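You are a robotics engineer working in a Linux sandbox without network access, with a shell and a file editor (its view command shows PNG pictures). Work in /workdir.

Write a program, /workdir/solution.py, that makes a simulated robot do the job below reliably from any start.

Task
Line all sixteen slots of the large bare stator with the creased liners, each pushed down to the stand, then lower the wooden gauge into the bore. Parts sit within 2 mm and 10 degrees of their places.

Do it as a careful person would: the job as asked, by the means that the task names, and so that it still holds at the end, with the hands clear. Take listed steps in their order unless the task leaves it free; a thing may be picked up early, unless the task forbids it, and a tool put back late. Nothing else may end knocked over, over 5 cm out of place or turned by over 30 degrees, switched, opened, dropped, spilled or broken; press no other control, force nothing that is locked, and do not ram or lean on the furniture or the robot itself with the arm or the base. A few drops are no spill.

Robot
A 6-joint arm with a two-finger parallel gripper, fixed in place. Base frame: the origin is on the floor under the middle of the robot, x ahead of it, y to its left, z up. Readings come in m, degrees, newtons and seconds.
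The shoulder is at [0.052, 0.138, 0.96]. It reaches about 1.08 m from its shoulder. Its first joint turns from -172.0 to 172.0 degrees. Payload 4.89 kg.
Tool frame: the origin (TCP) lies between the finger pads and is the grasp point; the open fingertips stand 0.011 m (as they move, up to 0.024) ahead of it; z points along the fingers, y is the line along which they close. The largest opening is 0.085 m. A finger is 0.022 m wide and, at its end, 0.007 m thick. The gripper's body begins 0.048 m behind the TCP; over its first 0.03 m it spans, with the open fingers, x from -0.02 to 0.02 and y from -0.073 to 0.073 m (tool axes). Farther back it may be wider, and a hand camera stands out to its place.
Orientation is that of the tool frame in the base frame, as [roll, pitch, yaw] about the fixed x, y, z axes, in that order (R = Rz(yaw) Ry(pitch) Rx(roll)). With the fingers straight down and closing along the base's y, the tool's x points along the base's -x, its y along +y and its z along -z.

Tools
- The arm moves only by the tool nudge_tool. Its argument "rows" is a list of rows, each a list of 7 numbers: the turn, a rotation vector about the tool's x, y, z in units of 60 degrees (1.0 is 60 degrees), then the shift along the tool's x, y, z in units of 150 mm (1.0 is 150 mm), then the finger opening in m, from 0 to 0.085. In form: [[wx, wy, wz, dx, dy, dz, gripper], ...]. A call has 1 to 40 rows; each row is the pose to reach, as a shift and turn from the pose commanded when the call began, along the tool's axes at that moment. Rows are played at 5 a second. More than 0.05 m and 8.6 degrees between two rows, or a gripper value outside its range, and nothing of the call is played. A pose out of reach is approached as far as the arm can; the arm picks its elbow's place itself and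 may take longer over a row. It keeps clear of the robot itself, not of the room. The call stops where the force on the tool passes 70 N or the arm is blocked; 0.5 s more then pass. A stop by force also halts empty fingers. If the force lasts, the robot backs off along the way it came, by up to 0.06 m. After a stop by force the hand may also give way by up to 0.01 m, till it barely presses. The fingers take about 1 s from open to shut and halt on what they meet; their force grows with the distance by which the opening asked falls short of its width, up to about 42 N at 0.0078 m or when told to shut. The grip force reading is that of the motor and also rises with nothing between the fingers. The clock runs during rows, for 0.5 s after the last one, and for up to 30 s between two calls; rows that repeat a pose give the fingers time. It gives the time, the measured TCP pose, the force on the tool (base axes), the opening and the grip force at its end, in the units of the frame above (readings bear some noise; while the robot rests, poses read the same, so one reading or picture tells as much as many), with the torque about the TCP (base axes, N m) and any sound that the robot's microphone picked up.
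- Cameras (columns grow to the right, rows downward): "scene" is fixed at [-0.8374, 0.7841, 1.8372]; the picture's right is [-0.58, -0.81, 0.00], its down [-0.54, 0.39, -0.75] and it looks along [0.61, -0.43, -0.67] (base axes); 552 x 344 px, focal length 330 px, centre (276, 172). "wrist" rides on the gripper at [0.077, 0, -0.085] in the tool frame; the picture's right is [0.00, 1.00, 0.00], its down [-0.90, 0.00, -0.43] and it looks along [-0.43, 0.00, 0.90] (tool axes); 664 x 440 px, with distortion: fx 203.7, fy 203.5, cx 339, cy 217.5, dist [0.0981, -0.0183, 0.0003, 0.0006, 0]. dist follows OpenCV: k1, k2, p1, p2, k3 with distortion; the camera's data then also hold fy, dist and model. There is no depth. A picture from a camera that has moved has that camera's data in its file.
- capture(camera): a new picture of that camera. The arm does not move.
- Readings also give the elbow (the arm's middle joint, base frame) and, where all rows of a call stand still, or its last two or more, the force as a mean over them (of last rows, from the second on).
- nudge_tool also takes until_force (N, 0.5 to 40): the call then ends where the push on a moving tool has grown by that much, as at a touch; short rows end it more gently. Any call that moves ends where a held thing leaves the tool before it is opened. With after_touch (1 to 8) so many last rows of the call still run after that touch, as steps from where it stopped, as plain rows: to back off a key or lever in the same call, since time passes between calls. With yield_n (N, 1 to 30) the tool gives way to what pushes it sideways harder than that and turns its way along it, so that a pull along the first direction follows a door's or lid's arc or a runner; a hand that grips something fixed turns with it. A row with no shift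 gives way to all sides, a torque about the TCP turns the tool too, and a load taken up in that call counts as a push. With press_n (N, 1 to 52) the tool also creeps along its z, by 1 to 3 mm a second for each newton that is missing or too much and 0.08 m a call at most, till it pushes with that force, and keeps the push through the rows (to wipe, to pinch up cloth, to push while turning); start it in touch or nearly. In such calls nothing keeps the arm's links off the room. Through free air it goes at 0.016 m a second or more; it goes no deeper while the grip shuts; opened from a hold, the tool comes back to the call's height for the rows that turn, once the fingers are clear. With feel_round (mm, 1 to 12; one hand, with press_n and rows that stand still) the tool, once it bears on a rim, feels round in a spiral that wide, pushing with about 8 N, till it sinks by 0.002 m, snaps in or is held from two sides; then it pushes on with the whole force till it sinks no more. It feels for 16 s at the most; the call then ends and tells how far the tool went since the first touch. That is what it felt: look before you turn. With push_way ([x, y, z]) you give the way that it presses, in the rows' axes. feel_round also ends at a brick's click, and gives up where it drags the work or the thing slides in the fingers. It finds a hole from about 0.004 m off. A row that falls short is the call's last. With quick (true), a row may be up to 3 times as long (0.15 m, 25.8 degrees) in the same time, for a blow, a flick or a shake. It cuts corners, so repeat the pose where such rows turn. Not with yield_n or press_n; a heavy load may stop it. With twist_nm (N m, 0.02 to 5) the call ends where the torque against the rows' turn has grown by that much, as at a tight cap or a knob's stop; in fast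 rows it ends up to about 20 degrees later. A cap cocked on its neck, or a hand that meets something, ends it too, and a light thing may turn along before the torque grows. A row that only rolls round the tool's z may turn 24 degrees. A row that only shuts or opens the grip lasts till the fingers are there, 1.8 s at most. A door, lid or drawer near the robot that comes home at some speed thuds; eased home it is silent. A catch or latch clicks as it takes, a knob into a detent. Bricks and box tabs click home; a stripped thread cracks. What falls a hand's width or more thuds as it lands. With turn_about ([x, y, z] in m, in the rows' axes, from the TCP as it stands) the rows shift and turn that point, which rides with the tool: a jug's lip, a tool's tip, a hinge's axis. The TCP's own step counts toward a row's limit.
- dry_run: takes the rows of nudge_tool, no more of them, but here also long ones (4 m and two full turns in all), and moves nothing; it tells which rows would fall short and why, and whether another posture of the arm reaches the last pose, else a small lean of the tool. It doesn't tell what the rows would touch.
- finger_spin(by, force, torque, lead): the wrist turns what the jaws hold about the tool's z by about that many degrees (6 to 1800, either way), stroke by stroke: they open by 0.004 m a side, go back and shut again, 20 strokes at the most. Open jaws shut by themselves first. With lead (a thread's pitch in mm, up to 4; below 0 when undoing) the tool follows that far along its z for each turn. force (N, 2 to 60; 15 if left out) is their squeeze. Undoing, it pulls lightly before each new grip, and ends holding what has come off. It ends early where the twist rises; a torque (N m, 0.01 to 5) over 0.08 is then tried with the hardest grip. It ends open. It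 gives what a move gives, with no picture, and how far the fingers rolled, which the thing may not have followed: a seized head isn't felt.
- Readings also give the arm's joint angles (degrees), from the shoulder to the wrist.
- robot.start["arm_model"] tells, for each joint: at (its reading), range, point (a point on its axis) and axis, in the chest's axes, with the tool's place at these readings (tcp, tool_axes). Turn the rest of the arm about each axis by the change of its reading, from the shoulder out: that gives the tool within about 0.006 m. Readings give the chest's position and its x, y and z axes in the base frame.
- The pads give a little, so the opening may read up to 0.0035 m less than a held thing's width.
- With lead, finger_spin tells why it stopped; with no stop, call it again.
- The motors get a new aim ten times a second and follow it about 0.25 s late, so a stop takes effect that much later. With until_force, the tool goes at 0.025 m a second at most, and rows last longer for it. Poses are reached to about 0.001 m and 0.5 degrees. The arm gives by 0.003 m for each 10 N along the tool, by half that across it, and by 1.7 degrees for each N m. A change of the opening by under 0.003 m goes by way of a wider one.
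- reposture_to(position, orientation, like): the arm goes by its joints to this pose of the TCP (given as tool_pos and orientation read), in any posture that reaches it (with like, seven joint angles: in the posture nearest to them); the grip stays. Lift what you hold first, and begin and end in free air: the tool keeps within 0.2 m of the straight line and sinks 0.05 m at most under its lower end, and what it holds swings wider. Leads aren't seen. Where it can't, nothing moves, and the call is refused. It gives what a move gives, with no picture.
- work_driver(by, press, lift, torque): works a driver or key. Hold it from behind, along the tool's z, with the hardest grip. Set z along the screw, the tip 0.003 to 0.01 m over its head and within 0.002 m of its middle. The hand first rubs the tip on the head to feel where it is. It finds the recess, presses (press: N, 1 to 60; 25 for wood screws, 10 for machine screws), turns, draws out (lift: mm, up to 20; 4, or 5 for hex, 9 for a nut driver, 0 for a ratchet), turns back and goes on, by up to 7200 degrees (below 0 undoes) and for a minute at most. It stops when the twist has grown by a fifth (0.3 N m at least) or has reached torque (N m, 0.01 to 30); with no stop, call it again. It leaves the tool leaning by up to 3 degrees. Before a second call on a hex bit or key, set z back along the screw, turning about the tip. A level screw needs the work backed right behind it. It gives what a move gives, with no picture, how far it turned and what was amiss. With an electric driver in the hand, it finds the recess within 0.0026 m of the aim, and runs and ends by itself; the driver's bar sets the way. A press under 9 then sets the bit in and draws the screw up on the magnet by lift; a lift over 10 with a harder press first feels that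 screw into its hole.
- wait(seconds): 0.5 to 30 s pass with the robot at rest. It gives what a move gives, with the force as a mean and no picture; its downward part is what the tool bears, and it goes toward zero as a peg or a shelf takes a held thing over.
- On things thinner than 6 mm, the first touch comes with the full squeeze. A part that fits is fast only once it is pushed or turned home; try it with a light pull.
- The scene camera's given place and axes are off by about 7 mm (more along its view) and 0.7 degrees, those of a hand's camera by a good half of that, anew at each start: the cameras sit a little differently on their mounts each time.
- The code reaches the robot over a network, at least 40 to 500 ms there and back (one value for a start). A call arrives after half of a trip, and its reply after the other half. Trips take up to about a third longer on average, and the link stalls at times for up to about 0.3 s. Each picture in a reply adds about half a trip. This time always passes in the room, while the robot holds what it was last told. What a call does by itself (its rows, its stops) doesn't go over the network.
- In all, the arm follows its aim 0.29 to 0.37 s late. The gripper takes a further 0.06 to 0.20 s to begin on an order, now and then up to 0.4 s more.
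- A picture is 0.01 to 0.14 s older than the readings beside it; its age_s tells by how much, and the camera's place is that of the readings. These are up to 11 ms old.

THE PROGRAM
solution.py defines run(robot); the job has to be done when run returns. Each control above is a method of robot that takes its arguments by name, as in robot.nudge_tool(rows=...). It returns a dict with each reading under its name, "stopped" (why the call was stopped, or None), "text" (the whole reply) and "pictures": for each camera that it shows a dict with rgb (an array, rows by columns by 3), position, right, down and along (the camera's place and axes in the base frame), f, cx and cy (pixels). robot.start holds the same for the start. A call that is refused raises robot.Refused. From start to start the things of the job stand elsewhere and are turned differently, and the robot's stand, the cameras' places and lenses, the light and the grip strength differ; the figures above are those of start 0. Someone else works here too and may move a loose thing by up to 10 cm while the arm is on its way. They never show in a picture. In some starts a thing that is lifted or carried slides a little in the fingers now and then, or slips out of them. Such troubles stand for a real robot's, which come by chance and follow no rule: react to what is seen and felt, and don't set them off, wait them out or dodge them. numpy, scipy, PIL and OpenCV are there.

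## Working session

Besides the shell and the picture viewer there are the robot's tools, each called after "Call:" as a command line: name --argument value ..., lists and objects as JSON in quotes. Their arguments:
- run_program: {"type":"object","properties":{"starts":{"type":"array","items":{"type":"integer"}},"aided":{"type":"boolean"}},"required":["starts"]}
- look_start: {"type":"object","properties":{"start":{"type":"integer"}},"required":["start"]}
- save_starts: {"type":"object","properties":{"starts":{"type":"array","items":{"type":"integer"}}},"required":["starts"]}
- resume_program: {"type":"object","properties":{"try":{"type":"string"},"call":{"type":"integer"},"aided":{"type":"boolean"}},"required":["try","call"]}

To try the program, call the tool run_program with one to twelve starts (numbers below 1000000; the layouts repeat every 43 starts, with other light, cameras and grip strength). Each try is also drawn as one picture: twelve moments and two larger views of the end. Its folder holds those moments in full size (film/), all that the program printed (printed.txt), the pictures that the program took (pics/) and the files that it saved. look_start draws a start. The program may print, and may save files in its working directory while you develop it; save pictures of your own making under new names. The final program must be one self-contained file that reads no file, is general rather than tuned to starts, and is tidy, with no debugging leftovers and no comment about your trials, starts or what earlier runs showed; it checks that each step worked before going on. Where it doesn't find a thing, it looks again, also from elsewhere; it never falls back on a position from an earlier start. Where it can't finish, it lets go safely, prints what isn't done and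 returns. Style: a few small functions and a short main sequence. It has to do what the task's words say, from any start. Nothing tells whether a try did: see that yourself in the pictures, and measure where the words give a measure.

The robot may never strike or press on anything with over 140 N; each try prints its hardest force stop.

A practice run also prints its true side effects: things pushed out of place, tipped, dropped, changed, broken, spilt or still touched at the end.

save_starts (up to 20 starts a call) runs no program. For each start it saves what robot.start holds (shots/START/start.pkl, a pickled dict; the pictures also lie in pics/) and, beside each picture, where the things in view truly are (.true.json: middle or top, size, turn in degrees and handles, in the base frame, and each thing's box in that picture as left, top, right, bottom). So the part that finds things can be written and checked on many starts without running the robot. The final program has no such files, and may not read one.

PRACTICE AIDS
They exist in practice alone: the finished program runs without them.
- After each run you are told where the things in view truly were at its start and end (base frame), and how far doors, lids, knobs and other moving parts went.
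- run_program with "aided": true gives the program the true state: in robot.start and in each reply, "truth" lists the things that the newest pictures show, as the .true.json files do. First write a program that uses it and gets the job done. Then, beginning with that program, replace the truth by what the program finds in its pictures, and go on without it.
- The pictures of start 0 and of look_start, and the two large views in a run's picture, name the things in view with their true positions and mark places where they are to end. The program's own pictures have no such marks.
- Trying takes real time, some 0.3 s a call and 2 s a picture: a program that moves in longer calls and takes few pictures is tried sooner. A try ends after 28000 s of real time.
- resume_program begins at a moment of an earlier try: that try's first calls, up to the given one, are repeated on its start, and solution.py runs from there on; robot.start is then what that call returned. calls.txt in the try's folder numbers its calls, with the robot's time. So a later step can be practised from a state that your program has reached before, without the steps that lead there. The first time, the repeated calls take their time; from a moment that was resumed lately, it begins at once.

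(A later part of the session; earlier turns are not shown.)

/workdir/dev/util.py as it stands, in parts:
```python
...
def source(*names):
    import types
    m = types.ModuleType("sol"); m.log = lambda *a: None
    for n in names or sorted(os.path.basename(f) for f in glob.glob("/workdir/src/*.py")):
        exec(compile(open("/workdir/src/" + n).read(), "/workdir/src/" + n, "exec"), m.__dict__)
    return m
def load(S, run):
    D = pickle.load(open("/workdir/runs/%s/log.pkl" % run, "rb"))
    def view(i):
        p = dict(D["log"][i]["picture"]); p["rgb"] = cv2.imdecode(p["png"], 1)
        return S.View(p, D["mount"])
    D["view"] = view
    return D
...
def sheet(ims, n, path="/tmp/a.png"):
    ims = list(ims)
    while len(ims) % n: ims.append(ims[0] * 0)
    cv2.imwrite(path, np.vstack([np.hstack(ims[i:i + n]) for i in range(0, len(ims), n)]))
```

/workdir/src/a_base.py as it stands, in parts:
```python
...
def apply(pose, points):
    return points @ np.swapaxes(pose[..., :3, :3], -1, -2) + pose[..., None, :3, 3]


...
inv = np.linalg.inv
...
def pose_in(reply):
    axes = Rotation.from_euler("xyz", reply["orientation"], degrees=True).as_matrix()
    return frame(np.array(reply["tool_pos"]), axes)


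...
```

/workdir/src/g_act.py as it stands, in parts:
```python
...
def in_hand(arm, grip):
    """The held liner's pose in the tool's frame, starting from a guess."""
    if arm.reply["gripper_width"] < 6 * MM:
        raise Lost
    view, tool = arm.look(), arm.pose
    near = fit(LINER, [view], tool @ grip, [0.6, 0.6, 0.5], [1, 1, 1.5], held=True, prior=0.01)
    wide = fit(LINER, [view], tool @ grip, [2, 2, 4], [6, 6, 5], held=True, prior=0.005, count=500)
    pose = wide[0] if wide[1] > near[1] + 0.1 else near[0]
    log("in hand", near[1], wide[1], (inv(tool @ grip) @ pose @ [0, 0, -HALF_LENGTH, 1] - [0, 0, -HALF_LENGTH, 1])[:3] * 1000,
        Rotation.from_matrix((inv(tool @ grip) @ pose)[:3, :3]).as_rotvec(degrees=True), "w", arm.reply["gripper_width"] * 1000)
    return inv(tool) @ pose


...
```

Call:
run_program --starts '[27]' --aided true

```text
start 27: the program ran to its end; ended at 1401 s after 1032 calls; force stops 0; side effects: none; picture: runs/014_start27/film.png
truly, at the start (base frame, m): creased slot liner middle [0.131, 0.807, 0.765], turned -110.0 degrees; creased slot liner middle [0.159, 0.698, 0.779], turned 19.0 degrees; creased slot liner middle [-0.008, 0.614, 0.765], turned -103.0 degrees; creased slot liner middle [-0.013, 0.674, 0.765], turned -103.0 degrees; creased slot liner middle [0.036, 0.574, 0.765], turned 168.0 degrees; creased slot liner middle [0.25, 0.765, 0.765], turned -117.0 degrees; creased slot liner middle [0.256, 0.473, 0.765], turned -33.0 degrees; creased slot liner middle [0.094, 0.532, 0.765], turned -68.0 degrees; creased slot liner middle [0.408, 0.706, 0.765], turned -74.0 degrees; creased slot liner middle [0.274, 0.337, 0.765], turned -9.0 degrees; creased slot liner middle [0.4, 0.495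, 0.779], turned -112.0 degrees; creased slot liner middle [0.2, 0.422, 0.765], turned 116.0 degrees; creased slot liner middle [0.349, 0.426, 0.779], turned 26.0 degrees; creased slot liner middle [0.324, 0.5, 0.765], turned 54.0 degrees; creased slot liner middle [0.442, 0.426, 0.765], turned 97.0 degrees; creased slot liner middle [0.469, 0.372, 0.765], turned 133.0 degrees
truly, at the end (base frame, m): creased slot liner middle [0.356, 0.645, 0.785], turned 1.0 degrees; creased slot liner middle [0.321, 0.698, 0.785], turned 68.0 degrees; creased slot liner middle [0.247, 0.624, 0.785], turned -158.0 degrees; creased slot liner middle [0.299, 0.702, 0.785], turned 90.0 degrees; creased slot liner middle [0.277, 0.698, 0.785], turned 113.0 degrees; creased slot liner middle [0.351, 0.624, 0.785], turned -21.0 degrees; creased slot liner middle [0.339, 0.606, 0.785], turned -46.0 degrees; creased slot liner middle [0.094, 0.532, 0.765], turned -68.0 degrees; creased slot liner middle [0.155, 0.66, 0.746], turned -49.0 degrees; creased slot liner middle [0.321, 0.593, 0.785], turned -66.0 degrees; creased slot liner middle [0.351, 0.667, 0.785], turned 22.0 degrees; creased slot liner middle [0.2, 0.422, 0.765], turned 116.0 degrees; creased slot liner middle [0.243, 0.646, 0.785], turned 180.0 degrees; creased slot liner middle [0.259, 0.685, 0.785], turned 136.0 degrees; creased slot liner middle [0.339, 0.686, 0.785], turned 45.0 degrees; creased slot liner middle [0.247, 0.667, 0.785], turned 158.0 degrees
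lined 13
```

```bash
cd /workdir; cut -c1-230 runs/014_start27/log.txt | head -230
```

```text
c23 p11 calibrate 1.500 0.070 [ 2.12  1.45  1.63 -1.21 -1.18 -2.21] [299.5  645.59 801.08] [0.689 0.727 0.698 0.664 0.654 0.664 0.696 0.698 0.699 0.733]
c23 p11 calibrate 0.600 0.062 [ 2.3   1.43  1.86 -1.1  -2.16 -2.36] [299.46 645.61 801.27] [0.690 0.727 0.699 0.666 0.655 0.666 0.697 0.699 0.701 0.735]
c23 p11 calibrate 0.300 0.056 [ 2.36  1.46  1.88 -0.88 -2.54 -2.43] [299.45 645.61 801.33] [0.690 0.725 0.699 0.665 0.654 0.665 0.697 0.698 0.702 0.735]
c23 p11 stator <[299.5 645.6 801.3] z[0. 0. 1.] x[0.71 0.71 0.  ]>
c115 p56 standing [0.725 0.721 0.640 0.662 0.730 0.667 0.692 0.713 0.697 0.574 0.649 0.642 0.281 0.287 0.146 0.178]
c115 p56 strip <[ -7.6 679.5 749.3] z[ 0.4   0.79 -0.47] x[0.1  0.47 0.88]> 0.242
c115 p56 strip <[572.6 291.9 776.9] z[-0.86  0.48  0.14] x[-0.49 -0.87 -0.05]> 0.409
c115 p56 strip <[559.5 271.3 773.1] z[-0.76  0.64  0.07] x[-0.03 -0.14  0.99]> 0.367
c115 p56 strip <[389.  648.3 799.3] z[ 0.14  0.97 -0.2 ] x[-0.7  -0.04 -0.71]> 0.187
c115 p56 strip <[207.4 644.8 802.2] z[-0.71  0.68  0.16] x[ 0.67  0.73 -0.14]> 0.245
c115 p56 strip <[297.  557.  799.6] z[ 0.83 -0.43  0.36] x[ 0.56  0.59 -0.58]> 0.196
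c115 p56 strip <[600.3 498.7 811. ] z[ 0.95  0.3  -0.08] x[ 0.12 -0.59 -0.8 ]> 0.158
c115 p56 strip <[ 97.2 532.4 746.3] z[ 0.63  0.75 -0.2 ] x[-0.56  0.62  0.56]> 0.239
c115 p56 strip <[294.6 732.6 799.3] z[ 0.72  0.69 -0.12] x[ 0.69 -0.72  0.02]> 0.230
c115 p56 strip <[  82.8 1059.2  752.5] z[-0.75  0.64  0.14] x[0.59 0.56 0.59]> 0.552
c115 p56 strip <[572.6 267.1 777. ] z[ 0.95  0.31 -0.01] x[ 0.27 -0.81  0.52]> 0.372
c115 p56 strip <[516.8 203.4 756.5] z[ 0.76  0.63 -0.14] x[-0.5   0.45 -0.74]> 0.491
c115 p56 SURVEY 12 0
c115 p56 job <[131.6 807.5 767.3] z[0. 0. 1.] x[-0.34 -0.94  0.  ]> cost 0.112 direct True tool <[131.6 807.4 801.3] z[-0.  0. -1.] x[-0.77 -0.64 -0.  ]>
c119 p58 closer 0.762 <[ 0.2 -0.1 -0.2] z[0. 0. 1.] x[ 1.   -0.01  0.  ]>
c121 p58 pick [-0.06 -0.35 -0.45]
c127 p59 in hand 0.402 0.609 [ 0.99 -2.22 -6.09] [-1.32 -0.67 -3.04] w 14.000
c128 p59   above [0.86 0.09 3.99]
c129 p59   reply: stopped in row 8: the force on the tool changed by as much as was asked; the commanded pose now lies on the row's line, as far along as the tool got | []
c129 p59   insert 0 [-0.18 -0.02 -4.41] [-0.300 0.300 0.800]
c131 p60 in hand 0.594 0.626 [-0.17 -0.42 -0.02] [ 0.02  0.05 -0.52] w 13.700
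c132 p60   above [ 0.63 -0.9   4.77]
c133 p60   reply: stopped in row 8: the force on the tool changed by as much as was asked; the commanded pose now lies on the row's line, as far along as the tool got | []
c133 p60   insert 1 [ 0.57 -0.5  -4.53] [0.000 -0.300 1.000]
c135 p61 in hand 0.592 0.615 [-0.01 -0.   -0.04] [ 0.34  0.01 -0.11] w 13.700
c136 p61   above [1.33 0.26 3.93]
c137 p61   reply: stopped in row 8: the force on the tool changed by as much as was asked; the commanded pose now lies on the row's line, as far along as the tool got | []
c137 p61   insert 2 [ 0.85  0.38 -4.67] [-0.700 -0.300 0.400]
c139 p62 in hand 0.412 0.686 [ 6.35  0.63 -4.85] [ 3.57 -0.15 -3.31] w 11.900
c140 p62   above [-0.66  0.12  4.42]
c141 p62   reply: stopped in row 10: the force on the tool changed by as much as was asked; the commanded pose now lies on the row's line, as far along as the tool got | []
c141 p62   insert 3 [-0.57 -0.09 -8.5 ] [0.600 0.600 0.300]
c143 p63 in hand 0.674 0.690 [ 0.23 -0.27 -0.07] [-0.09  0.08 -0.01] w 11.900
c144 p63   above [-0.19  0.68  3.78]
c145 p63   reply: stopped in row 10: the force on the tool changed by as much as was asked; the commanded pose now lies on the row's line, as far along as the tool got | []
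c145 p63   insert 4 [ 0.5   1.61 -8.52] [0.400 0.300 1.700]
c147 p64 in hand 0.678 0.691 [-0.08 -0.34  0.04] [-0.2  -0.13 -0.03] w 11.900
c148 p64   above [-1.07 -1.55  3.91]
c149 p64   reply: stopped in row 10: the force on the tool changed by as much as was asked; the commanded pose now lies on the row's line, as far along as the tool got | []
c149 p64   insert 5 [-0.27 -1.65 -8.59] [0.400 -0.100 1.200]
c151 p65 in hand 0.670 0.698 [ 0.01 -0.07  0.03] [-0.16  0.03 -0.22] w 11.900
c152 p65   above [1.53 1.33 4.58]
c153 p65   reply: stopped in row 10: the force on the tool changed by as much as was asked; the commanded pose now lies on the row's line, as far along as the tool got | []
c153 p65   insert 6 [ 1.89  2.25 -8.5 ] [0.000 -0.500 1.100]
c155 p66 in hand 0.680 0.707 [-0.01 -0.04  0.17] [-0.28  0.05 -0.37] w 11.900
c156 p66   above [-1.62 -1.7   3.55]
c157 p66   reply: stopped in row 10: the force on the tool changed by as much as was asked; the commanded pose now lies on the row's line, as far along as the tool got | []
c157 p66   insert 7 [-0.86 -1.48 -8.33] [-0.200 -0.100 0.100]
c159 p67 in hand 0.672 0.692 [ 0.14  0.15 -0.01] [-0.08  0.12 -0.44] w 11.900
c160 p67   above [ 1.69 -0.74  3.79]
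c161 p67   reply: stopped in row 10: the force on the tool changed by as much as was asked; the commanded pose now lies on the row's line, as far along as the tool got | []
c161 p67   insert 8 [ 1.77 -1.23 -8.4 ] [-0.400 1.100 0.900]
c163 p68 in hand 0.679 0.679 [ 0.08 -0.22 -0.05] [ 0.06  0.   -0.21] w 11.900
c164 p68   above [-1.22  1.36  3.58]
c165 p68   reply: stopped in row 10: the force on the tool changed by as much as was asked; the commanded pose now lies on the row's line, as far along as the tool got | []
c165 p68   insert 9 [-1.91  1.72 -8.92] [-0.800 0.200 0.600]
c167 p69 in hand 0.684 0.688 [-0.08 -0.11  0.05] [-0.19  0.19 -0.23] w 11.900
c170 p70 in hand 0.499 0.564 [0.26 0.29 0.1 ] [ 0.06 -0.27 -0.26] w 11.900
c172 p70   reply: stopped in row 6: the force on the tool changed by as much as was asked; the commanded pose now lies on the row's line, as far along as the tool got | []
c172 p70   stand [0.53 0.57 2.73] <[186.3 532.2 799.7] z[-0. -0. -1.] x[ 0.87 -0.49 -0.  ]>
c179 p72   stood 0.713 <[10.5 -3.8  0. ] z[0. 0. 1.] x[ 0.89 -0.46  0.  ]>
c179 p72 job <[250.6 765.  766.8] z[0. 0. 1.] x[-0.49 -0.87  0.  ]> cost 0.028 direct True tool <[250.6 765.  800.8] z[-0.  0. -1.] x[-0.49 -0.87  0.  ]>
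c183 p74 closer 0.747 <[ 0.   0.  -0.2] z[0. 0. 1.] x[ 1.   -0.02  0.  ]>
c185 p74 pick [-0.23 -0.37 -0.25]
c190 p75 in hand 0.406 0.622 [ 1.14 -1.99 -4.52] [-2.84 -0.2   1.08] w 14.000
c191 p75   above [-0.75  0.06  3.97]
c192 p75   reply: stopped in row 9: the force on the tool changed by as much as was asked; the commanded pose now lies on the row's line, as far along as the tool got | []
c192 p75   insert 0 [-1.06  0.06 -7.13] [0.900 -0.300 0.400]
c194 p76 in hand 0.603 0.632 [-0.71  0.14  0.13] [ 0.76  0.88 -0.67] w 13.500
c195 p76   above [ 0.75 -0.47  4.81]
c196 p76   reply: stopped in row 7: the force on the tool changed by as much as was asked; the commanded pose now lies on the row's line, as far along as the tool got | []
c196 p76   insert 1 [ 0.65 -0.17 -2.79] [-0.300 1.100 1.200]
c198 p77 in hand 0.608 0.628 [-0.24  0.33  0.06] [ 0.17  0.44 -0.61] w 13.500
c199 p77   above [ 0.91 -0.33  4.07]
c200 p77   reply: stopped in row 7: the force on the tool changed by as much as was asked; the commanded pose now lies on the row's line, as far along as the tool got | []
c200 p77   insert 2 [ 0.81 -0.13 -2.63] [-1.000 0.600 0.500]
c202 p78 in hand 0.584 0.612 [-0.08  0.14  0.08] [ 0.17  0.05 -0.34] w 13.500
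c203 p78   above [-0.43 -0.21  3.76]
c204 p78   reply: stopped in row 8: the force on the tool changed by as much as was asked; the commanded pose now lies on the row's line, as far along as the tool got | []
c204 p78   insert 3 [-1.33  0.2  -5.64] [-0.300 -1.200 -1.400]
c206 p79 in hand 0.600 0.615 [0.01 0.02 0.02] [ 0.34  0.1  -0.37] w 13.500
c207 p79   above [-0.34  1.26  3.97]
c208 p79   reply: stopped in row 7: the force on the tool changed by as much as was asked; the commanded pose now lies on the row's line, as far along as the tool got | []
c208 p79   insert 4 [ 0.36  0.96 -2.83] [-0.500 0.100 1.100]
c210 p80 in hand 0.594 0.623 [-0.15 -0.03 -0.  ] [0.04 0.25 0.12] w 13.500
c211 p80   above [ 0.08 -0.64  3.28]
c212 p80   reply: stopped in row 7: the force on the tool changed by as much as was asked; the commanded pose now lies on the row's line, as far along as the tool got | []
c212 p80   insert 5 [-0.42 -1.34 -3.32] [-0.100 -0.600 0.700]
c214 p81 in hand 0.606 0.636 [-0.44  0.44  0.04] [0.18 0.57 0.19] w 13.500
c215 p81   above [1.48 1.35 3.93]
c216 p81   reply: stopped in row 7: the force on the tool changed by as much as was asked; the commanded pose now lies on the row's line, as far along as the tool got | []
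c216 p81   insert 6 [ 1.78  1.15 -2.87] [1.600 -0.600 0.900]
c218 p82 in hand 0.600 0.641 [-0.06  0.    0.  ] [-0.03  0.04 -0.12] w 13.500
c219 p82   above [-1.46 -1.8   3.95]
c220 p82   reply: stopped in row 6: the force on the tool changed by as much as was asked; the commanded pose now lies on the row's line, as far along as the tool got | []
c220 p82   insert 7 [-0.85 -1.3  -2.75] [-0.400 1.000 0.800]
c222 p83 in hand 0.575 0.615 [ 0.11  0.09 -0.09] [-0.09  0.13  0.03] w 13.500
c223 p83   above [ 0.52 -0.35  4.44]
c224 p83   reply: stopped in row 7: the force on the tool changed by as much as was asked; the commanded pose now lies on the row's line, as far along as the tool got | []
c224 p83   insert 8 [ 1.12 -0.85 -2.86] [0.100 0.700 -0.900]
c226 p84 in hand 0.578 0.627 [-0.39  0.04  0.05] [0.23 0.14 0.24] w 13.500
c227 p84   above [-1.54  0.74  3.6 ]
c228 p84   reply: stopped in row 7: the force on the tool changed by as much as was asked; the commanded pose now lies on the row's line, as far along as the tool got | []
c228 p84   insert 9 [-0.84  1.04 -3.1 ] [0.500 -0.400 -0.400]
c230 p85 in hand 0.603 0.621 [ 0.23 -0.14 -0.08] [-0.01  0.03 -0.06] w 13.500
c234 p86 in hand 0.556 0.664 [-1.22 -0.77 -6.21] [-0.54  1.14 -0.13] w 13.500
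c236 p86   stand [ 0.3   0.04 -4.5 ] <[157.7 504.5 805.8] z[ 0.02  0.   -1.  ] x[1.   0.   0.02]>
c243 p88   stood 0.726 <[2.7 0.3 0. ] z[0. 0. 1.] x[0.99 0.12 0.  ]>
c243 p88 job <[408.9 705.5 766. ] z[0. 0. 1.] x[ 0.27 -0.96  0.  ]> cost 0.094 direct True tool <[408.8 705.7 800. ] z[-0.  0. -1.] x[-0.86 -0.51 -0.  ]>
c247 p90 closer 0.731 <[-0.3 -0.4  0.9] z[0. 0. 1.] x[1.   0.01 0.  ]>
c249 p90 pick [-0.14 -0.14  0.12]
c254 p91 in hand 0.652 0.691 [ 0.21 -0.55 -0.65] [ 0.47 -0.04 -0.2 ] w 19.700
c255 p91   reply: stopped in row 6: the held thing left the tool; the commanded pose is now the measured one | []
c255 p91   above [ 0.39 -0.14  6.15]
c256 p91   insert 0 [ -0.67   0.08 -20.05] [-0.100 -0.500 0.300]
c260 p91   push False -5.926
c261 p91 LOST
c355 p136 standing [0.697 0.714 0.657 0.694 0.723 0.671 0.697 0.714 0.691 0.680 0.636 0.256 0.355 0.153 0.148 0.153]
c355 p136 strip <[156.4 655.9 750.3] z[ 0.8  0.6 -0. ] x[-0.47  0.63  0.62]> 0.751
c355 p136 strip <[562.9 285.9 776.4] z[0.86 0.51 0.02] x[-0.48  0.83 -0.29]> 0.460
c355 p136 strip <[571.9 271.2 779. ] z[0.84 0.53 0.  ] x[-0.48  0.76 -0.44]> 0.390
c355 p136 strip <[ 94.3 532.4 746.2] z[-0.06  0.71  0.7 ] x[-0.71  0.46 -0.53]> 0.263
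c355 p136 strip <[202.9 420.6 749.9] z[-0.27  0.9   0.34] x[-0.35  0.23 -0.91]> 0.250
c355 p136 strip <[  78.4 1061.4  754.8] z[-0.71  0.7   0.  ] x[0.54 0.55 0.64]> 0.518
c355 p136 strip <[381.3 652.6 799.1] z[ 0.88 -0.32  0.35] x[-0.47 -0.71  0.53]> 0.171
c355 p136 strip <[301.9 554.1 802.4] z[0.68 0.73 0.08] x[-0.64  0.64 -0.42]> 0.224
c355 p136 strip <[209.1 647.6 801.1] z[-0.07  1.    0.03] x[-0.02 -0.03  1.  ]> 0.208
c355 p136 strip <[310.2 732.  800.5] z[ 0.89 -0.44 -0.12] x[-0.25 -0.23 -0.94]> 0.194
c355 p136 strip <[ 39.3 574.5 748.3] z[ 0.99 -0.12  0.12] x[-0.11  0.06  0.99]> 0.263
c355 p136 strip <[560.9 291.5 779.6] z[0.86 0.51 0.02] x[ 0.49 -0.81 -0.32]> 0.425
c355 p136 strip <[ -5.5 615.3 748.1] z[0.48 0.85 0.22] x[ 0.09 -0.29  0.95]> 0.209
c355 p136 strip <[581.3 264.2 770.8] z[ 0.81  0.58 -0.04] x[-0.25  0.29 -0.92]> 0.364
c355 p136 strip <[517.2 202.3 756. ] z[ 0.73  0.68 -0.11] x[-0.51  0.43 -0.75]> 0.526
c355 p136 strip <[ 37.1 574.  765.8] z[ 0.01 -0.02 -1.  ] x[-0.98  0.2  -0.02]> 0.683
c355 p136 strip <[ 93.7 537.4 781.4] z[-0.19  0.97 -0.12] x[ 0.4  -0.03 -0.92]> 0.229
c355 p136 SURVEY 13 0
c355 p136 job <[159.7 697.9 780. ] z[0. 0. 1.] x[0.96 0.27 0.  ]> cost 0.036 direct True tool <[159.5 698.  814. ] z[-0.  0. -1.] x[-0.49 -0.87  0.  ]>
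c359 p138 closer 0.799 <[-0.1 -0.   0.2] z[0. 0. 1.] x[1.   0.05 0.  ]>
c361 p138 pick [-0.25  0.46  0.12]
c366 p139 in hand 0.659 0.683 [ 0.24 -0.34 -0.08] [-0.18 -0.09 -0.06] w 18.100
c367 p139   above [-0.12  0.12  4.3 ]
c368 p139   insert 0 [ -0.05   0.21 -20.39] [0.000 0.200 0.400]
c372 p139   reply: stopped in row 14: the force on the tool changed by as much as was asked; the commanded pose now lies on the row's line, as far along as the tool got | []
c372 p139   push True -0.227
c373 p139 LINED 1 1
c373 p139 job <[-12.1 673.9 765.7] z[0. 0. 1.] x[-0.23 -0.97  0.  ]> cost 0.051 direct True tool <[-12.1 673.9 799.7] z[-0.  0. -1.] x[-0.23 -0.97  0.  ]>
c377 p141 closer 0.788 <[-0.1 -0.2 -0.2] z[0. 0. 1.] x[1.   0.01 0.  ]>
c379 p141 pick [ 0.01 -0.44 -0.12]
c385 p142 in hand 0.597 0.615 [-0.43 -0.74  0.05] [-0.37 -0.2  -0.33] w 13.600
c386 p142   above [-0.06 -0.56  4.31]
c387 p142   insert 0 [ -0.66  -0.16 -20.39] [0.500 -0.100 -0.300]
c391 p142   reply: stopped in row 13: the force on the tool changed by as much as was asked; the commanded pose now lies on the row's line, as far along as the tool got | []
c391 p142   push True -0.427
c392 p142 LINED 2 2
c392 p142 job <[400.5 494.7 780.8] z[0. 0. 1.] x[-0.39 -0.92  0.  ]> cost 0.041 direct True tool <[400.5 494.7 814.8] z[-0.  0. -1.] x[-0.8 -0.6 -0. ]>
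c396 p144 closer 0.749 <[-0.1  0.  -0.2] z[0. 0. 1.] x[1.   0.04 0.  ]>
c398 p144 pick [ 0.09 -0.15  0.25]
c404 p145 in hand 0.580 0.598 [-0.77 -0.32  0.04] [ 0.88 -0.23 -0.95] w 13.900
c405 p145   above [-0.91  0.62  3.99]
c406 p145   reply: stopped in row 5: the force on the tool changed by as much as was asked; the commanded pose now lies on the row's line, as far along as the tool got | []
c406 p145   insert 0 [-0.49  0.34  1.19] [0.100 -0.300 -0.300]
c408 p146 in hand 0.581 0.580 [-0.4  -0.24  0.02] [ 0.22  0.29 -1.03] w 13.900
c409 p146   above [-0.03  0.13  3.5 ]
c410 p146   reply: stopped in row 4: the force on the tool changed by as much as was asked; the commanded pose now lies on the row's line, as far along as the tool got | []
c410 p146   insert 1 [0.65 0.39 1.3 ] [-0.300 0.000 0.500]
c412 p147 in hand 0.570 0.596 [-0.21  0.4   0.04] [ 0.54  0.3  -0.37] w 13.900
c413 p147   above [1.2  0.6  3.65]
c414 p147   reply: stopped in row 4: the force on the tool changed by as much as was asked; the commanded pose now lies on the row's line, as far along as the tool got | []
c414 p147   insert 2 [ 1.2  -0.54  1.05] [-1.200 0.200 0.800]
c416 p148 in hand 0.566 0.595 [-0.02 -0.26 -0.06] [-0.39  0.38 -0.54] w 13.900
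c417 p148   above [-1.37 -0.18  4.79]
c418 p148   reply: stopped in row 5: the force on the tool changed by as much as was asked; the commanded pose now lies on the row's line, as far along as the tool got | []
c418 p148   insert 3 [-1.51 -0.89  1.09] [0.400 -0.500 1.000]
c420 p149 in hand 0.570 0.585 [-0.26  0.26  0.12] [-0.17  0.04 -0.1 ] w 13.900
c421 p149   above [0.39 0.73 3.9 ]
c422 p149   reply: stopped in row 5: the force on the tool changed by as much as was asked; the commanded pose now lies on the row's line, as far along as the tool got | []
c422 p149   insert 4 [0.65 1.18 1.29] [0.200 0.700 0.700]
c424 p150 in hand 0.584 0.607 [-0.07  0.25  0.  ] [0.57 0.08 0.27] w 13.900
c425 p150   above [ 0.04 -1.03  3.91]
c426 p150   reply: stopped in row 5: the force on the tool changed by as much as was asked; the commanded pose now lies on the row's line, as far along as the tool got | []
c426 p150   insert 5 [-0.03 -0.96  1.21] [0.500 0.400 -0.100]
c428 p151 in hand 0.566 0.603 [-0.02 -0.44 -0.05] [-0.66 -0.05  0.13] w 13.900
c429 p151   above [0.81 1.46 3.94]
c430 p151   reply: stopped in row 5: the force on the tool changed by as much as was asked; the commanded pose now lies on the row's line, as far along as the tool got | []
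c430 p151   insert 6 [0.95 1.46 1.34] [0.900 0.400 0.400]
c432 p152 in hand 0.576 0.603 [-0.03 -0.3  -0.01] [ 0.19 -0.06 -0.61] w 13.900
c433 p152   above [-1.32 -1.26  3.64]
c434 p152   reply: stopped in row 4: the force on the tool changed by as much as was asked; the commanded pose now lies on the row's line, as far along as the tool got | []
c434 p152   insert 7 [-1.32 -1.54  1.14] [0.500 0.500 0.500]
c436 p153 in hand 0.572 0.587 [-0.19  0.41  0.06] [0.41 0.17 0.39] w 13.900
c437 p153   above [ 1.32 -0.6   4.12]
c438 p153   reply: stopped in row 5: the force on the tool changed by as much as was asked; the commanded pose now lies on the row's line, as far along as the tool got | []
c438 p153   insert 8 [ 1.32 -0.6   1.32] [0.300 -0.700 1.000]
c440 p154 in hand 0.570 0.597 [ 0.14  0.22 -0.08] [-0.39  0.2   0.47] w 13.900
c441 p154   above [-1.26  1.13  4.62]
c442 p154   reply: stopped in row 5: the force on the tool changed by as much as was asked; the commanded pose now lies on the row's line, as far along as the tool got | []
c442 p154   insert 9 [-1.4   1.41  1.22] [-0.100 0.000 0.500]
c444 p155 in hand 0.570 0.612 [-0.24 -0.24 -0.02] [0.12 0.06 0.19] w 13.900
c448 p156 in hand 0.611 0.665 [-1.21 -0.24  0.17] [ 1.12  0.36 -1.05] w 13.900
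c450 p156   reply: stopped in row 7: the force on the tool changed by as much as was asked; the commanded pose now lies on the row's line, as far along as the tool got | []
c450 p156   stand [0.71 0.16 1.4 ] <[158.9 562.1 798.9] z[ 0.   -0.02 -1.  ] x[ 0.87 -0.48  0.01]>
c457 p158   stood 0.761 <[1.1 1.7 0. ] z[0. 0. 1.] x[ 0.79 -0.61  0.  ]>
c457 p158 job <[ 37.1 574.  765.8] z[ 0.01 -0.02 -1.  ] x[-0.98  0.2  -0.02]> cost 0.310 direct True tool <[ 36.5 574.5 799.8] z[ 0.01 -0.02 -1.  ] x[ 0.89 -0.45  0.02]>
c461 p160 closer 0.758 <[ 0.7 -0.  -0.1] z[-0.03  0.02  1.  ] x[ 1.   -0.    0.03]>
c463 p160 pick [-0.5   0.28 -0.28]
c468 p161 in hand 0.617 0.723 [ 0.18 -0.95 -2.61] [ -0.97   1.23 -12.13] w 13.500
c469 p161   above [ 0.26 -0.35  3.88]
c470 p161   insert 0 [  1.71  -0.37 -18.91] [-1.000 3.800 1.200]
c474 p161   reply: stopped in row 13: the force on the tool changed by as much as was asked; the commanded pose now lies on the row's line, as far along as the tool got | []
c474 p161   push True -0.315
c475 p161 LINED 3 3
c475 p161 job <[442.3 425.2 766.9] z[0. 0. 1.] x[-0.11  0.99  0.  ]> cost 0.065 direct True tool <[442.5 425.1 800.9] z[-0.  0. -1.] x[-0.62 -0.78  0.  ]>
c481 p163 closer 0.717 <[0.2 0.3 0.1] z[0. 0. 1.] x[1.   0.07 0.  ]>
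c483 p163 pick [-0.39 -0.46 -0.35]
c488 p164 in hand 0.580 0.573 [-0.12 -0.1  -0.06] [-0.04 -0.2  -0.1 ] w 17.600
c489 p164   above [0.33 0.48 4.37]
c490 p164   reply: stopped in row 7: the force on the tool changed by as much as was asked; the commanded pose now lies on the row's line, as far along as the tool got | []
c490 p164   insert 0 [-0.23 -0.09 -3.33] [0.300 -0.600 0.300]
c492 p165 in hand 0.574 0.618 [-0.3  -0.05 -0.04] [ 0.06  0.05 -0.17] w 17.600
c493 p165   above [ 0.08 -0.2   4.33]
c494 p165   reply: stopped in row 7: the force on the tool changed by as much as was asked; the commanded pose now lies on the row's line, as far along as the tool got | []
c494 p165   insert 1 [-0.49 -0.06 -3.07] [0.700 -0.500 0.500]
c496 p166 in hand 0.571 0.598 [-0.19  0.23 -0.01] [ 0.33  0.17 -0.57] w 17.600
c497 p166   above [ 1.39 -0.36  3.92]
c498 p166   reply: stopped in row 5: the force on the tool changed by as much as was asked; the commanded pose now lies on the row's line, as far along as the tool got | []
```

View /workdir/runs/014_start27/film.png

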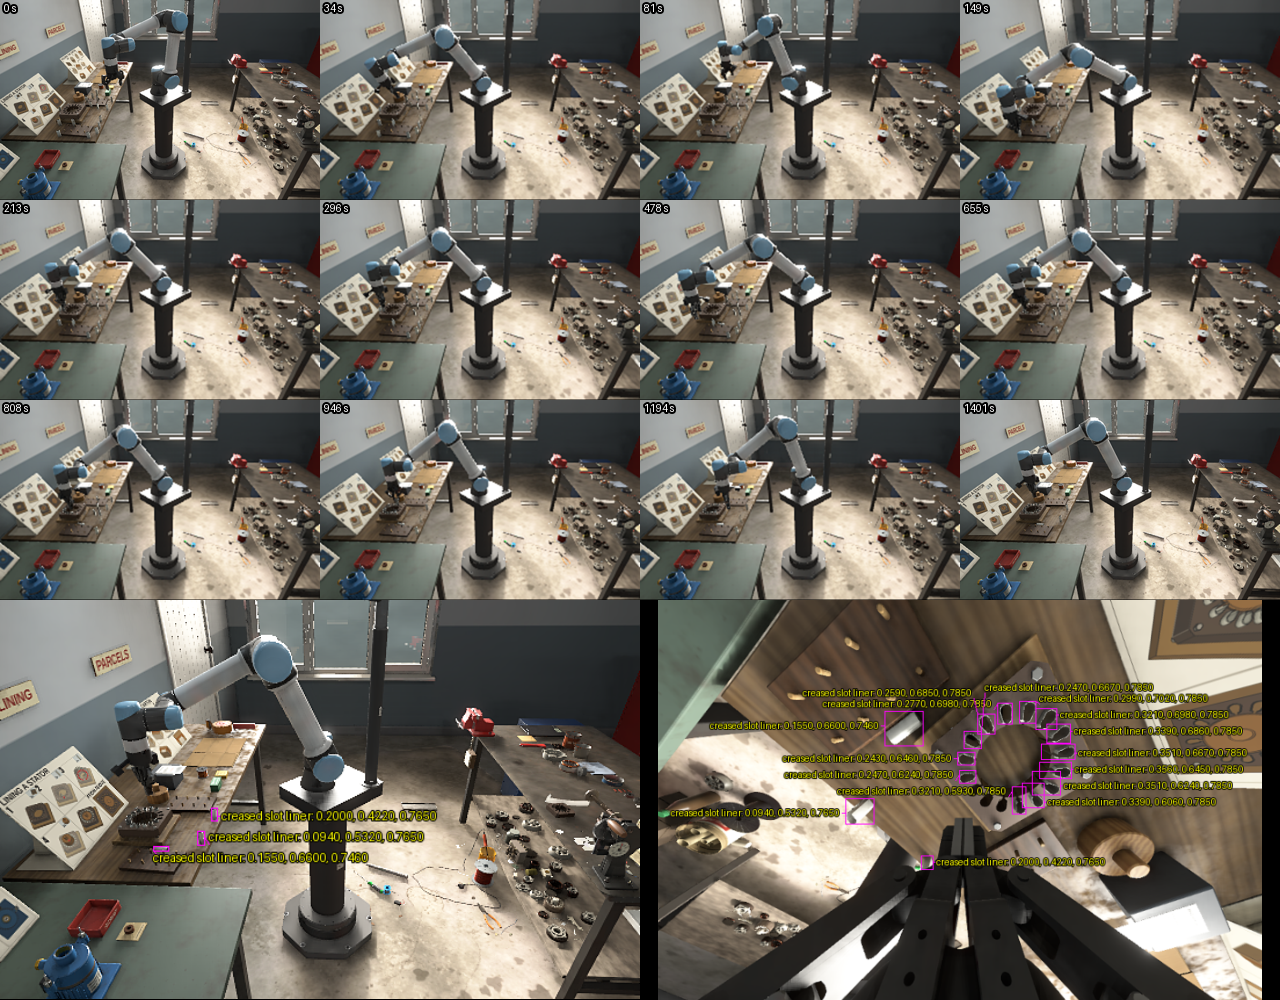

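```bash
cd /workdir; grep -v "reply: stopped in row [0-9]*: the force" runs/014_start27/log.txt | grep -v strip | grep -v above | cut -c1-200 | sed -n '125,330p'; tail -3 runs/014_start27/log.txt
```

```text
c494 p165   insert 1 [-0.49 -0.06 -3.07] [0.700 -0.500 0.500]
c496 p166 in hand 0.571 0.598 [-0.19  0.23 -0.01] [ 0.33  0.17 -0.57] w 17.600
c498 p166   insert 2 [ 1.25 -0.08  1.42] [0.000 0.400 1.200]
c500 p167 in hand 0.583 0.624 [-0.24 -0.16 -0.11] [-0.42 -0.18 -0.64] w 17.600
c502 p167   insert 3 [ -1.05  -0.44 -13.69] [0.700 0.800 -4.200]
c506 p167   push True -0.327
c507 p167 LINED 0 4
c507 p167 job <[159.2 562.5 765.3] z[0. 0. 1.] x[ 0.79 -0.61  0.  ]> cost 0.035 direct True tool <[158.9 562.6 799.3] z[-0.  0. -1.] x[-0.39 -0.92 -0.  ]>
c511 p169 closer 0.786 <[-0.1 -0.1  0.2] z[0. 0. 1.] x[1.   0.02 0.  ]>
c513 p169 pick [ 0.72 -0.47 -0.03]
c518 p170 in hand 0.709 0.769 [ 0.12 -0.06 -0.03] [-0.02 -0.72  0.29] w 19.500
c520 p170   insert 0 [ -0.28   0.31 -19.49] [-0.800 0.000 0.200]
c524 p170   push True -0.426
c525 p170 LINED 15 5
c525 p170 job <[324.1 499.3 766.8] z[0. 0. 1.] x[0.6 0.8 0. ]> cost 0.039 direct True tool <[323.9 499.5 800.8] z[-0.  0. -1.] x[-0.79 -0.61  0.  ]>
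c529 p172 closer 0.797 <[0.  0.2 0.2] z[0. 0. 1.] x[1.   0.06 0.  ]>
c531 p172 pick [ 0.53 -0.15 -0.45]
c536 p173 in hand 0.616 0.713 [0.2  0.56 0.02] [-0.63  0.15 -1.52] w 13.500
c538 p173   insert 0 [ 0.07 -0.05  0.75] [1.000 0.100 1.200]
c540 p174 in hand 0.614 0.709 [-0.03 -0.13 -0.  ] [-0.65  0.08 -0.48] w 13.500
c542 p174   insert 1 [ 0.83  0.72 -1.83] [-0.100 0.200 -1.000]
c544 p175 in hand 0.651 0.718 [0.09 0.04 0.06] [ 0.06  0.07 -1.17] w 13.500
c546 p175   insert 2 [  0.58   0.77 -16.76] [-1.800 -1.200 -1.100]
c550 p175   push True -0.520
c551 p175 LINED 4 6
c551 p175 job <[470.2 371.7 766.7] z[0. 0. 1.] x[-0.7   0.71  0.  ]> cost 0.173 direct True tool <[470.2 371.7 800.7] z[-0.  0. -1.] x[-0.26 -0.96  0.  ]>
c557 p177 closer 0.761 <[ 0.2 -0.  -0.4] z[0. 0. 1.] x[ 1.   -0.01  0.  ]>
c559 p177 pick [-0.36  0.17 -0.15]
c564 p178 in hand 0.574 0.649 [-0.09 -0.09 -0.19] [-0.04 -0.5  -0.32] w 18.600
c566 p178   insert 0 [  0.02  -0.23 -19.56] [-0.600 -1.100 0.500]
c570 p178   push True -0.326
c571 p178 LINED 5 7
c571 p178 job <[197.  528.4 766.2] z[0. 0. 1.] x[ 0.9  -0.44  0.  ]> cost 0.067 direct True tool <[196.8 528.6 800.2] z[-0.  0. -1.] x[-0.66 -0.75  0.  ]>
c575 p180 closer 0.748 <[-0.2  0.1  0.3] z[0. 0. 1.] x[ 1.   -0.04  0.  ]>
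c577 p180 pick [-0.01  0.43 -0.61]
c582 p181 in hand 0.570 0.628 [ 0.03 -0.45 -0.24] [0.28 0.62 0.36] w 19.600
c584 p181   insert 0 [ -0.13  -0.03 -20.07] [0.000 -0.500 -0.800]
c588 p181   push True -0.426
c589 p181 LINED 14 8
c589 p181 job <[161.3 504.2 765.5] z[0. 0. 1.] x[0.99 0.14 0.  ]> cost 0.063 direct True tool <[161.1 504.4 799.5] z[-0.  0. -1.] x[-0.6 -0.8  0. ]>
c593 p183 closer 0.728 <[-0.6 -0.1  0.9] z[0. 0. 1.] x[ 1.   -0.03  0.  ]>
c595 p183 pick [ 0.07 -0.4  -0.95]
c600 p184 in hand 0.506 0.521 [ 0.06 -0.04 -0.19] [ 0.18 -0.31 -0.27] w 17.800
c602 p184   insert 0 [  0.14  -0.16 -20.16] [0.000 -0.200 0.200]
c606 p184   push True -0.326
c607 p184 LINED 13 9
c607 p184 job <[256.6 472.  767.5] z[0. 0. 1.] x[ 0.84 -0.54  0.  ]> cost 0.030 direct True tool <[256.5 472.2 801.5] z[-0.  0. -1.] x[-0.74 -0.67  0.  ]>
c611 p186 closer 0.765 <[-0.4  0.5 -1.1] z[0. 0. 1.] x[ 1.   -0.04  0.  ]>
c613 p186 pick [-0.32  0.26 -0.22]
c618 p187 in hand 0.522 0.520 [-0.05 -0.15  0.03] [-0.34 -0.59  0.08] w 19.600
c620 p187   insert 0 [ -0.18  -0.15 -19.31] [-0.200 0.400 0.000]
c624 p187   push True -0.324
c625 p187 LINED 12 10
c625 p187 job <[349.6 425.6 780.2] z[0. 0. 1.] x[0.91 0.42 0.  ]> cost 0.077 direct True tool <[349.6 425.6 814.2] z[-0.  0. -1.] x[-0.91 -0.42  0.  ]>
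c629 p189 closer 0.766 <[ 0.2 -0.   0.2] z[0. 0. 1.] x[1.   0.06 0.  ]>
c631 p189 pick [-0.36  0.27 -0.36]
c636 p190 in hand 0.688 0.708 [-0.36  0.48 -0.37] [ 0.45 -0.12 -0.25] w 13.500
c638 p190   insert 0 [ -0.37   0.15 -19.76] [-1.000 -0.200 -0.600]
c642 p190   push True -0.526
c643 p190 LINED 6 11
c643 p190 job <[274.6 336.7 766.7] z[0. 0. 1.] x[ 0.98 -0.18  0.  ]> cost 0.076 direct True tool <[274.6 336.7 800.7] z[-0.  0. -1.] x[-0.64 -0.76 -0.  ]>
c647 p192 closer 0.720 <[-0.3  0.2 -0.5] z[0. 0. 1.] x[1.   0.01 0.  ]>
c649 p192 pick [-0.7  -0.37 -0.83]
c654 p193 in hand 0.549 0.555 [ 0.12  0.35 -0.11] [ 0.72 -0.62  0.2 ] w 19.200
c656 p193   insert 0 [  0.21  -0.03 -19.86] [-4.500 -0.300 1.100]
c660 p193   push True -0.422
c661 p193 LINED 11 12
c661 p193 job <[156.4 655.9 750.3] z[ 0.8  0.6 -0. ] x[-0.47  0.63  0.62]> cost 9.293 direct False tool <[143.5 631.9 776.2] z[-0.04  0.45 -0.89] x[-0.83 -0.5  -0.22]>
c668 p195 closer 0.742 <[-0.3  1.   0.3] z[0.   0.01 1.  ] x[ 1.    0.04 -0.  ]>
c670 p195 pick [-0.36  0.01  0.5 ]
c671 p195 LOST
c764 p240 standing [0.274 0.250 0.352 0.132 0.162]
c764 p240 SURVEY 1 12
c856 p285 standing [0.231 0.205 0.367 0.131 0.167]
c856 p285 SURVEY 1 12
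c948 p330 standing [0.700 0.258 0.249 0.341 0.124]
c948 p330 SURVEY 2 12
c948 p330 job <[ -7.2 613.9 766.3] z[0. 0. 1.] x[-0.17 -0.99  0.  ]> cost 0.094 direct True tool <[ -6.9 613.8 800.3] z[-0.  0. -1.] x[-0.42 -0.91  0.  ]>
c952 p332 closer 0.727 <[ 0.1 -0.4  0.3] z[0. 0. 1.] x[1.   0.01 0.  ]>
c954 p332 pick [0.82 0.38 0.39]
c959 p333 in hand 0.563 0.590 [-0.46 -0.25  0.17] [ 0.58 -0.04  0.5 ] w 13.700
c961 p333   insert 0 [-0.15  0.32  1.45] [0.000 -0.900 0.300]
c963 p334 in hand 0.574 0.598 [-0.08  0.28 -0.04] [ 0.29  0.13 -0.02] w 13.700
c965 p334   insert 1 [ 0.1  -0.7  -0.09] [0.000 1.000 0.800]
c967 p335 in hand 0.561 0.580 [-0.26  0.04  0.14] [ 0.36 -0.14  0.41] w 13.700
c969 p335   insert 2 [1.29 0.62 1.75] [0.200 -0.300 0.400]
c971 p336 in hand 0.558 0.576 [-0.17 -0.18 -0.  ] [-0.28  0.26  0.13] w 13.700
c973 p336   insert 3 [-1.09 -0.15  1.54] [-0.300 0.500 -0.200]
c975 p337 in hand 0.576 0.591 [-0.06  0.01  0.07] [ 0.27 -0.1  -0.03] w 13.700
c977 p337   insert 4 [0.03 1.43 1.71] [0.400 -0.300 0.900]
c979 p338 in hand 0.559 0.583 [ 0.03  0.28 -0.13] [0.29 0.37 0.21] w 13.700
c981 p338   insert 5 [-0.47 -1.5   1.49] [-0.800 0.400 -0.100]
c983 p339 in hand 0.564 0.560 [0.01 0.16 0.01] [-0.05 -0.1  -0.06] w 13.700
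c985 p339   insert 6 [1.06 0.73 1.9 ] [-0.200 0.200 -0.100]
c987 p340 in hand 0.571 0.587 [ 0.05  0.15 -0.14] [0.25 0.01 0.51] w 13.700
c989 p340   insert 7 [-1.17 -0.65  0.86] [0.200 0.000 0.600]
c991 p341 in hand 0.574 0.600 [-0.01 -0.19  0.  ] [-0.11 -0.12 -0.09] w 13.700
c993 p341   insert 8 [ 1.25 -1.54  1.26] [1.200 1.100 0.600]
c995 p342 in hand 0.575 0.595 [ 0.1  -0.06 -0.08] [-0.08 -0.28 -0.16] w 13.700
c997 p342   insert 9 [-2.44  1.31  1.6 ] [0.200 -0.400 0.200]
c999 p343 in hand 0.560 0.579 [-0.    0.09  0.12] [-0.16 -0.38  0.14] w 13.700
c1004 p344 in hand 0.602 0.658 [-0.14 -0.52 -0.1 ] [ 0.28 -0.18 -0.77] w 13.700
c1006 p344   stand [-0.25 -0.16  1.46] <[187.5 533.4 799. ] z[-0.   -0.01 -1.  ] x[ 0.97 -0.25 -0.  ]>
c1013 p346   stood 0.722 <[-0.2  1.1  0. ] z[0. 0. 1.] x[ 0.98 -0.2   0.  ]>
c1013 p346 job <[186.1 533.6 765.3] z[0. 0. 1.] x[ 0.98 -0.2   0.  ]> cost 0.007 direct True tool <[185.9 533.7 799.3] z[-0.  0. -1.] x[-0.45 -0.89  0.  ]>
c1017 p348 closer 0.729 <[ 0.1 -0.   0.4] z[0. 0. 1.] x[ 1.   -0.01  0.  ]>
c1019 p348 pick [ 0.21  0.58 -0.32]
c1024 p349 in hand 0.586 0.605 [-0.34  0.08 -0.01] [ 0.07  0.34 -0.75] w 19.500
c1026 p349   insert 0 [  0.09   0.07 -20.15] [-0.300 0.800 -0.300]
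c1030 p349   push True -0.327
c1031 p349 LINED 7 13
c1032 p349 cpu 194.449
c1030 p349   push True -0.327
c1031 p349 LINED 7 13
c1032 p349 cpu 194.449
```

```bash
cd /workdir; cat > dev/hand1.py <<'E'
from util import *
S=source(); D=load(S,sys.argv[1])
ims=[]
for p in map(int,sys.argv[2:]):
    i=p-1
    l=D['log'][i]; v=D['view'](i); tool=S.pose_in(l['last'])
    ts=[t for t in l['truth'] if 'liner' in t['name']]
    t=min(ts,key=lambda t:np.linalg.norm(np.array(t['centre'])-tool[:3,3]))
    print(p,l['call'],'tool',tool[:3,3]*1000,tool[:3,2],'rel',S.apply(S.inv(tool),np.array([t['centre']]))[0]*1000,{k:t[k] for k in t if k not in('name','box')},l['last']['gripper_width'])
    im=cv2.resize(v.rgb[170:330,260:420,::-1],None,fx=3,fy=3,interpolation=cv2.INTER_CUBIC)
    cv2.putText(im,str(p),(5,20),0,0.7,(0,255,0),2)
    ims.append(im)
sheet(ims,4)
E
cd dev; python3 hand1.py 014_start27 59 62 75 86 91 139 145 164
```

```text
59 127 tool [321.  697.8 885.7] [-0.  0. -1.] rel [ 4.58  0.81 35.69] {'centre': [0.325, 0.7, 0.85], 'size': [0.02, 0.014, 0.05], 'yaw': 36.0, 'tilt': 2, 'foot_top_z': [0.824, 0.875]} 0.014
62 139 tool [319.9 698.8 885. ] [-0.02 -0.01 -1.  ] rel [12.14 -0.64 36.8 ] {'centre': [0.328, 0.707, 0.848], 'size': [0.02, 0.014, 0.05], 'yaw': 45.0, 'tilt': 5, 'foot_top_z': [0.822, 0.874]} 0.0119
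75 190 tool [299.  702.  886.1] [ 0.  0. -1.] rel [ 3.94  0.85 36.11] {'centre': [0.3, 0.706, 0.85], 'size': [0.02, 0.014, 0.05], 'yaw': 95.0, 'tilt': 2, 'foot_top_z': [0.825, 0.875]} 0.014
86 234 tool [157.  503.5 830.1] [ 0. -0. -1.] rel [ 2.87  0.37 36.11] {'centre': [0.16, 0.503, 0.794], 'size': [0.02, 0.014, 0.05], 'yaw': 7.0, 'tilt': 3, 'foot_top_z': [0.769, 0.82]} 0.0135
91 254 tool [320.9 697.2 885.2] [ 0.  0. -1.] rel [ 1.05  0.18 36.2 ] {'centre': [0.322, 0.697, 0.849], 'size': [0.02, 0.014, 0.05], 'yaw': 67.0, 'tilt': 0, 'foot_top_z': [0.824, 0.874]} 0.0197
139 366 tool [320.4 698.6 884.8] [ 0.01 -0.   -1.  ] rel [-0.32 -0.46 34.8 ] {'centre': [0.321, 0.699, 0.85], 'size': [0.02, 0.014, 0.05], 'yaw': 68.0, 'tilt': 1, 'foot_top_z': [0.825, 0.875]} 0.0181
145 404 tool [339.9 685.4 884.7] [-0.  0. -1.] rel [-0.66 -0.69 34.7 ] {'centre': [0.339, 0.686, 0.85], 'size': [0.02, 0.014, 0.05], 'yaw': 7.0, 'tilt': 1, 'foot_top_z': [0.825, 0.875]} 0.0139
164 488 tool [339.1 685.4 885. ] [-0.  0. -1.] rel [ 0.04  0.47 36.  ] {'centre': [0.339, 0.686, 0.849], 'size': [0.02, 0.014, 0.05], 'yaw': 41.0, 'tilt': 1, 'foot_top_z': [0.824, 0.874]} 0.0176
```

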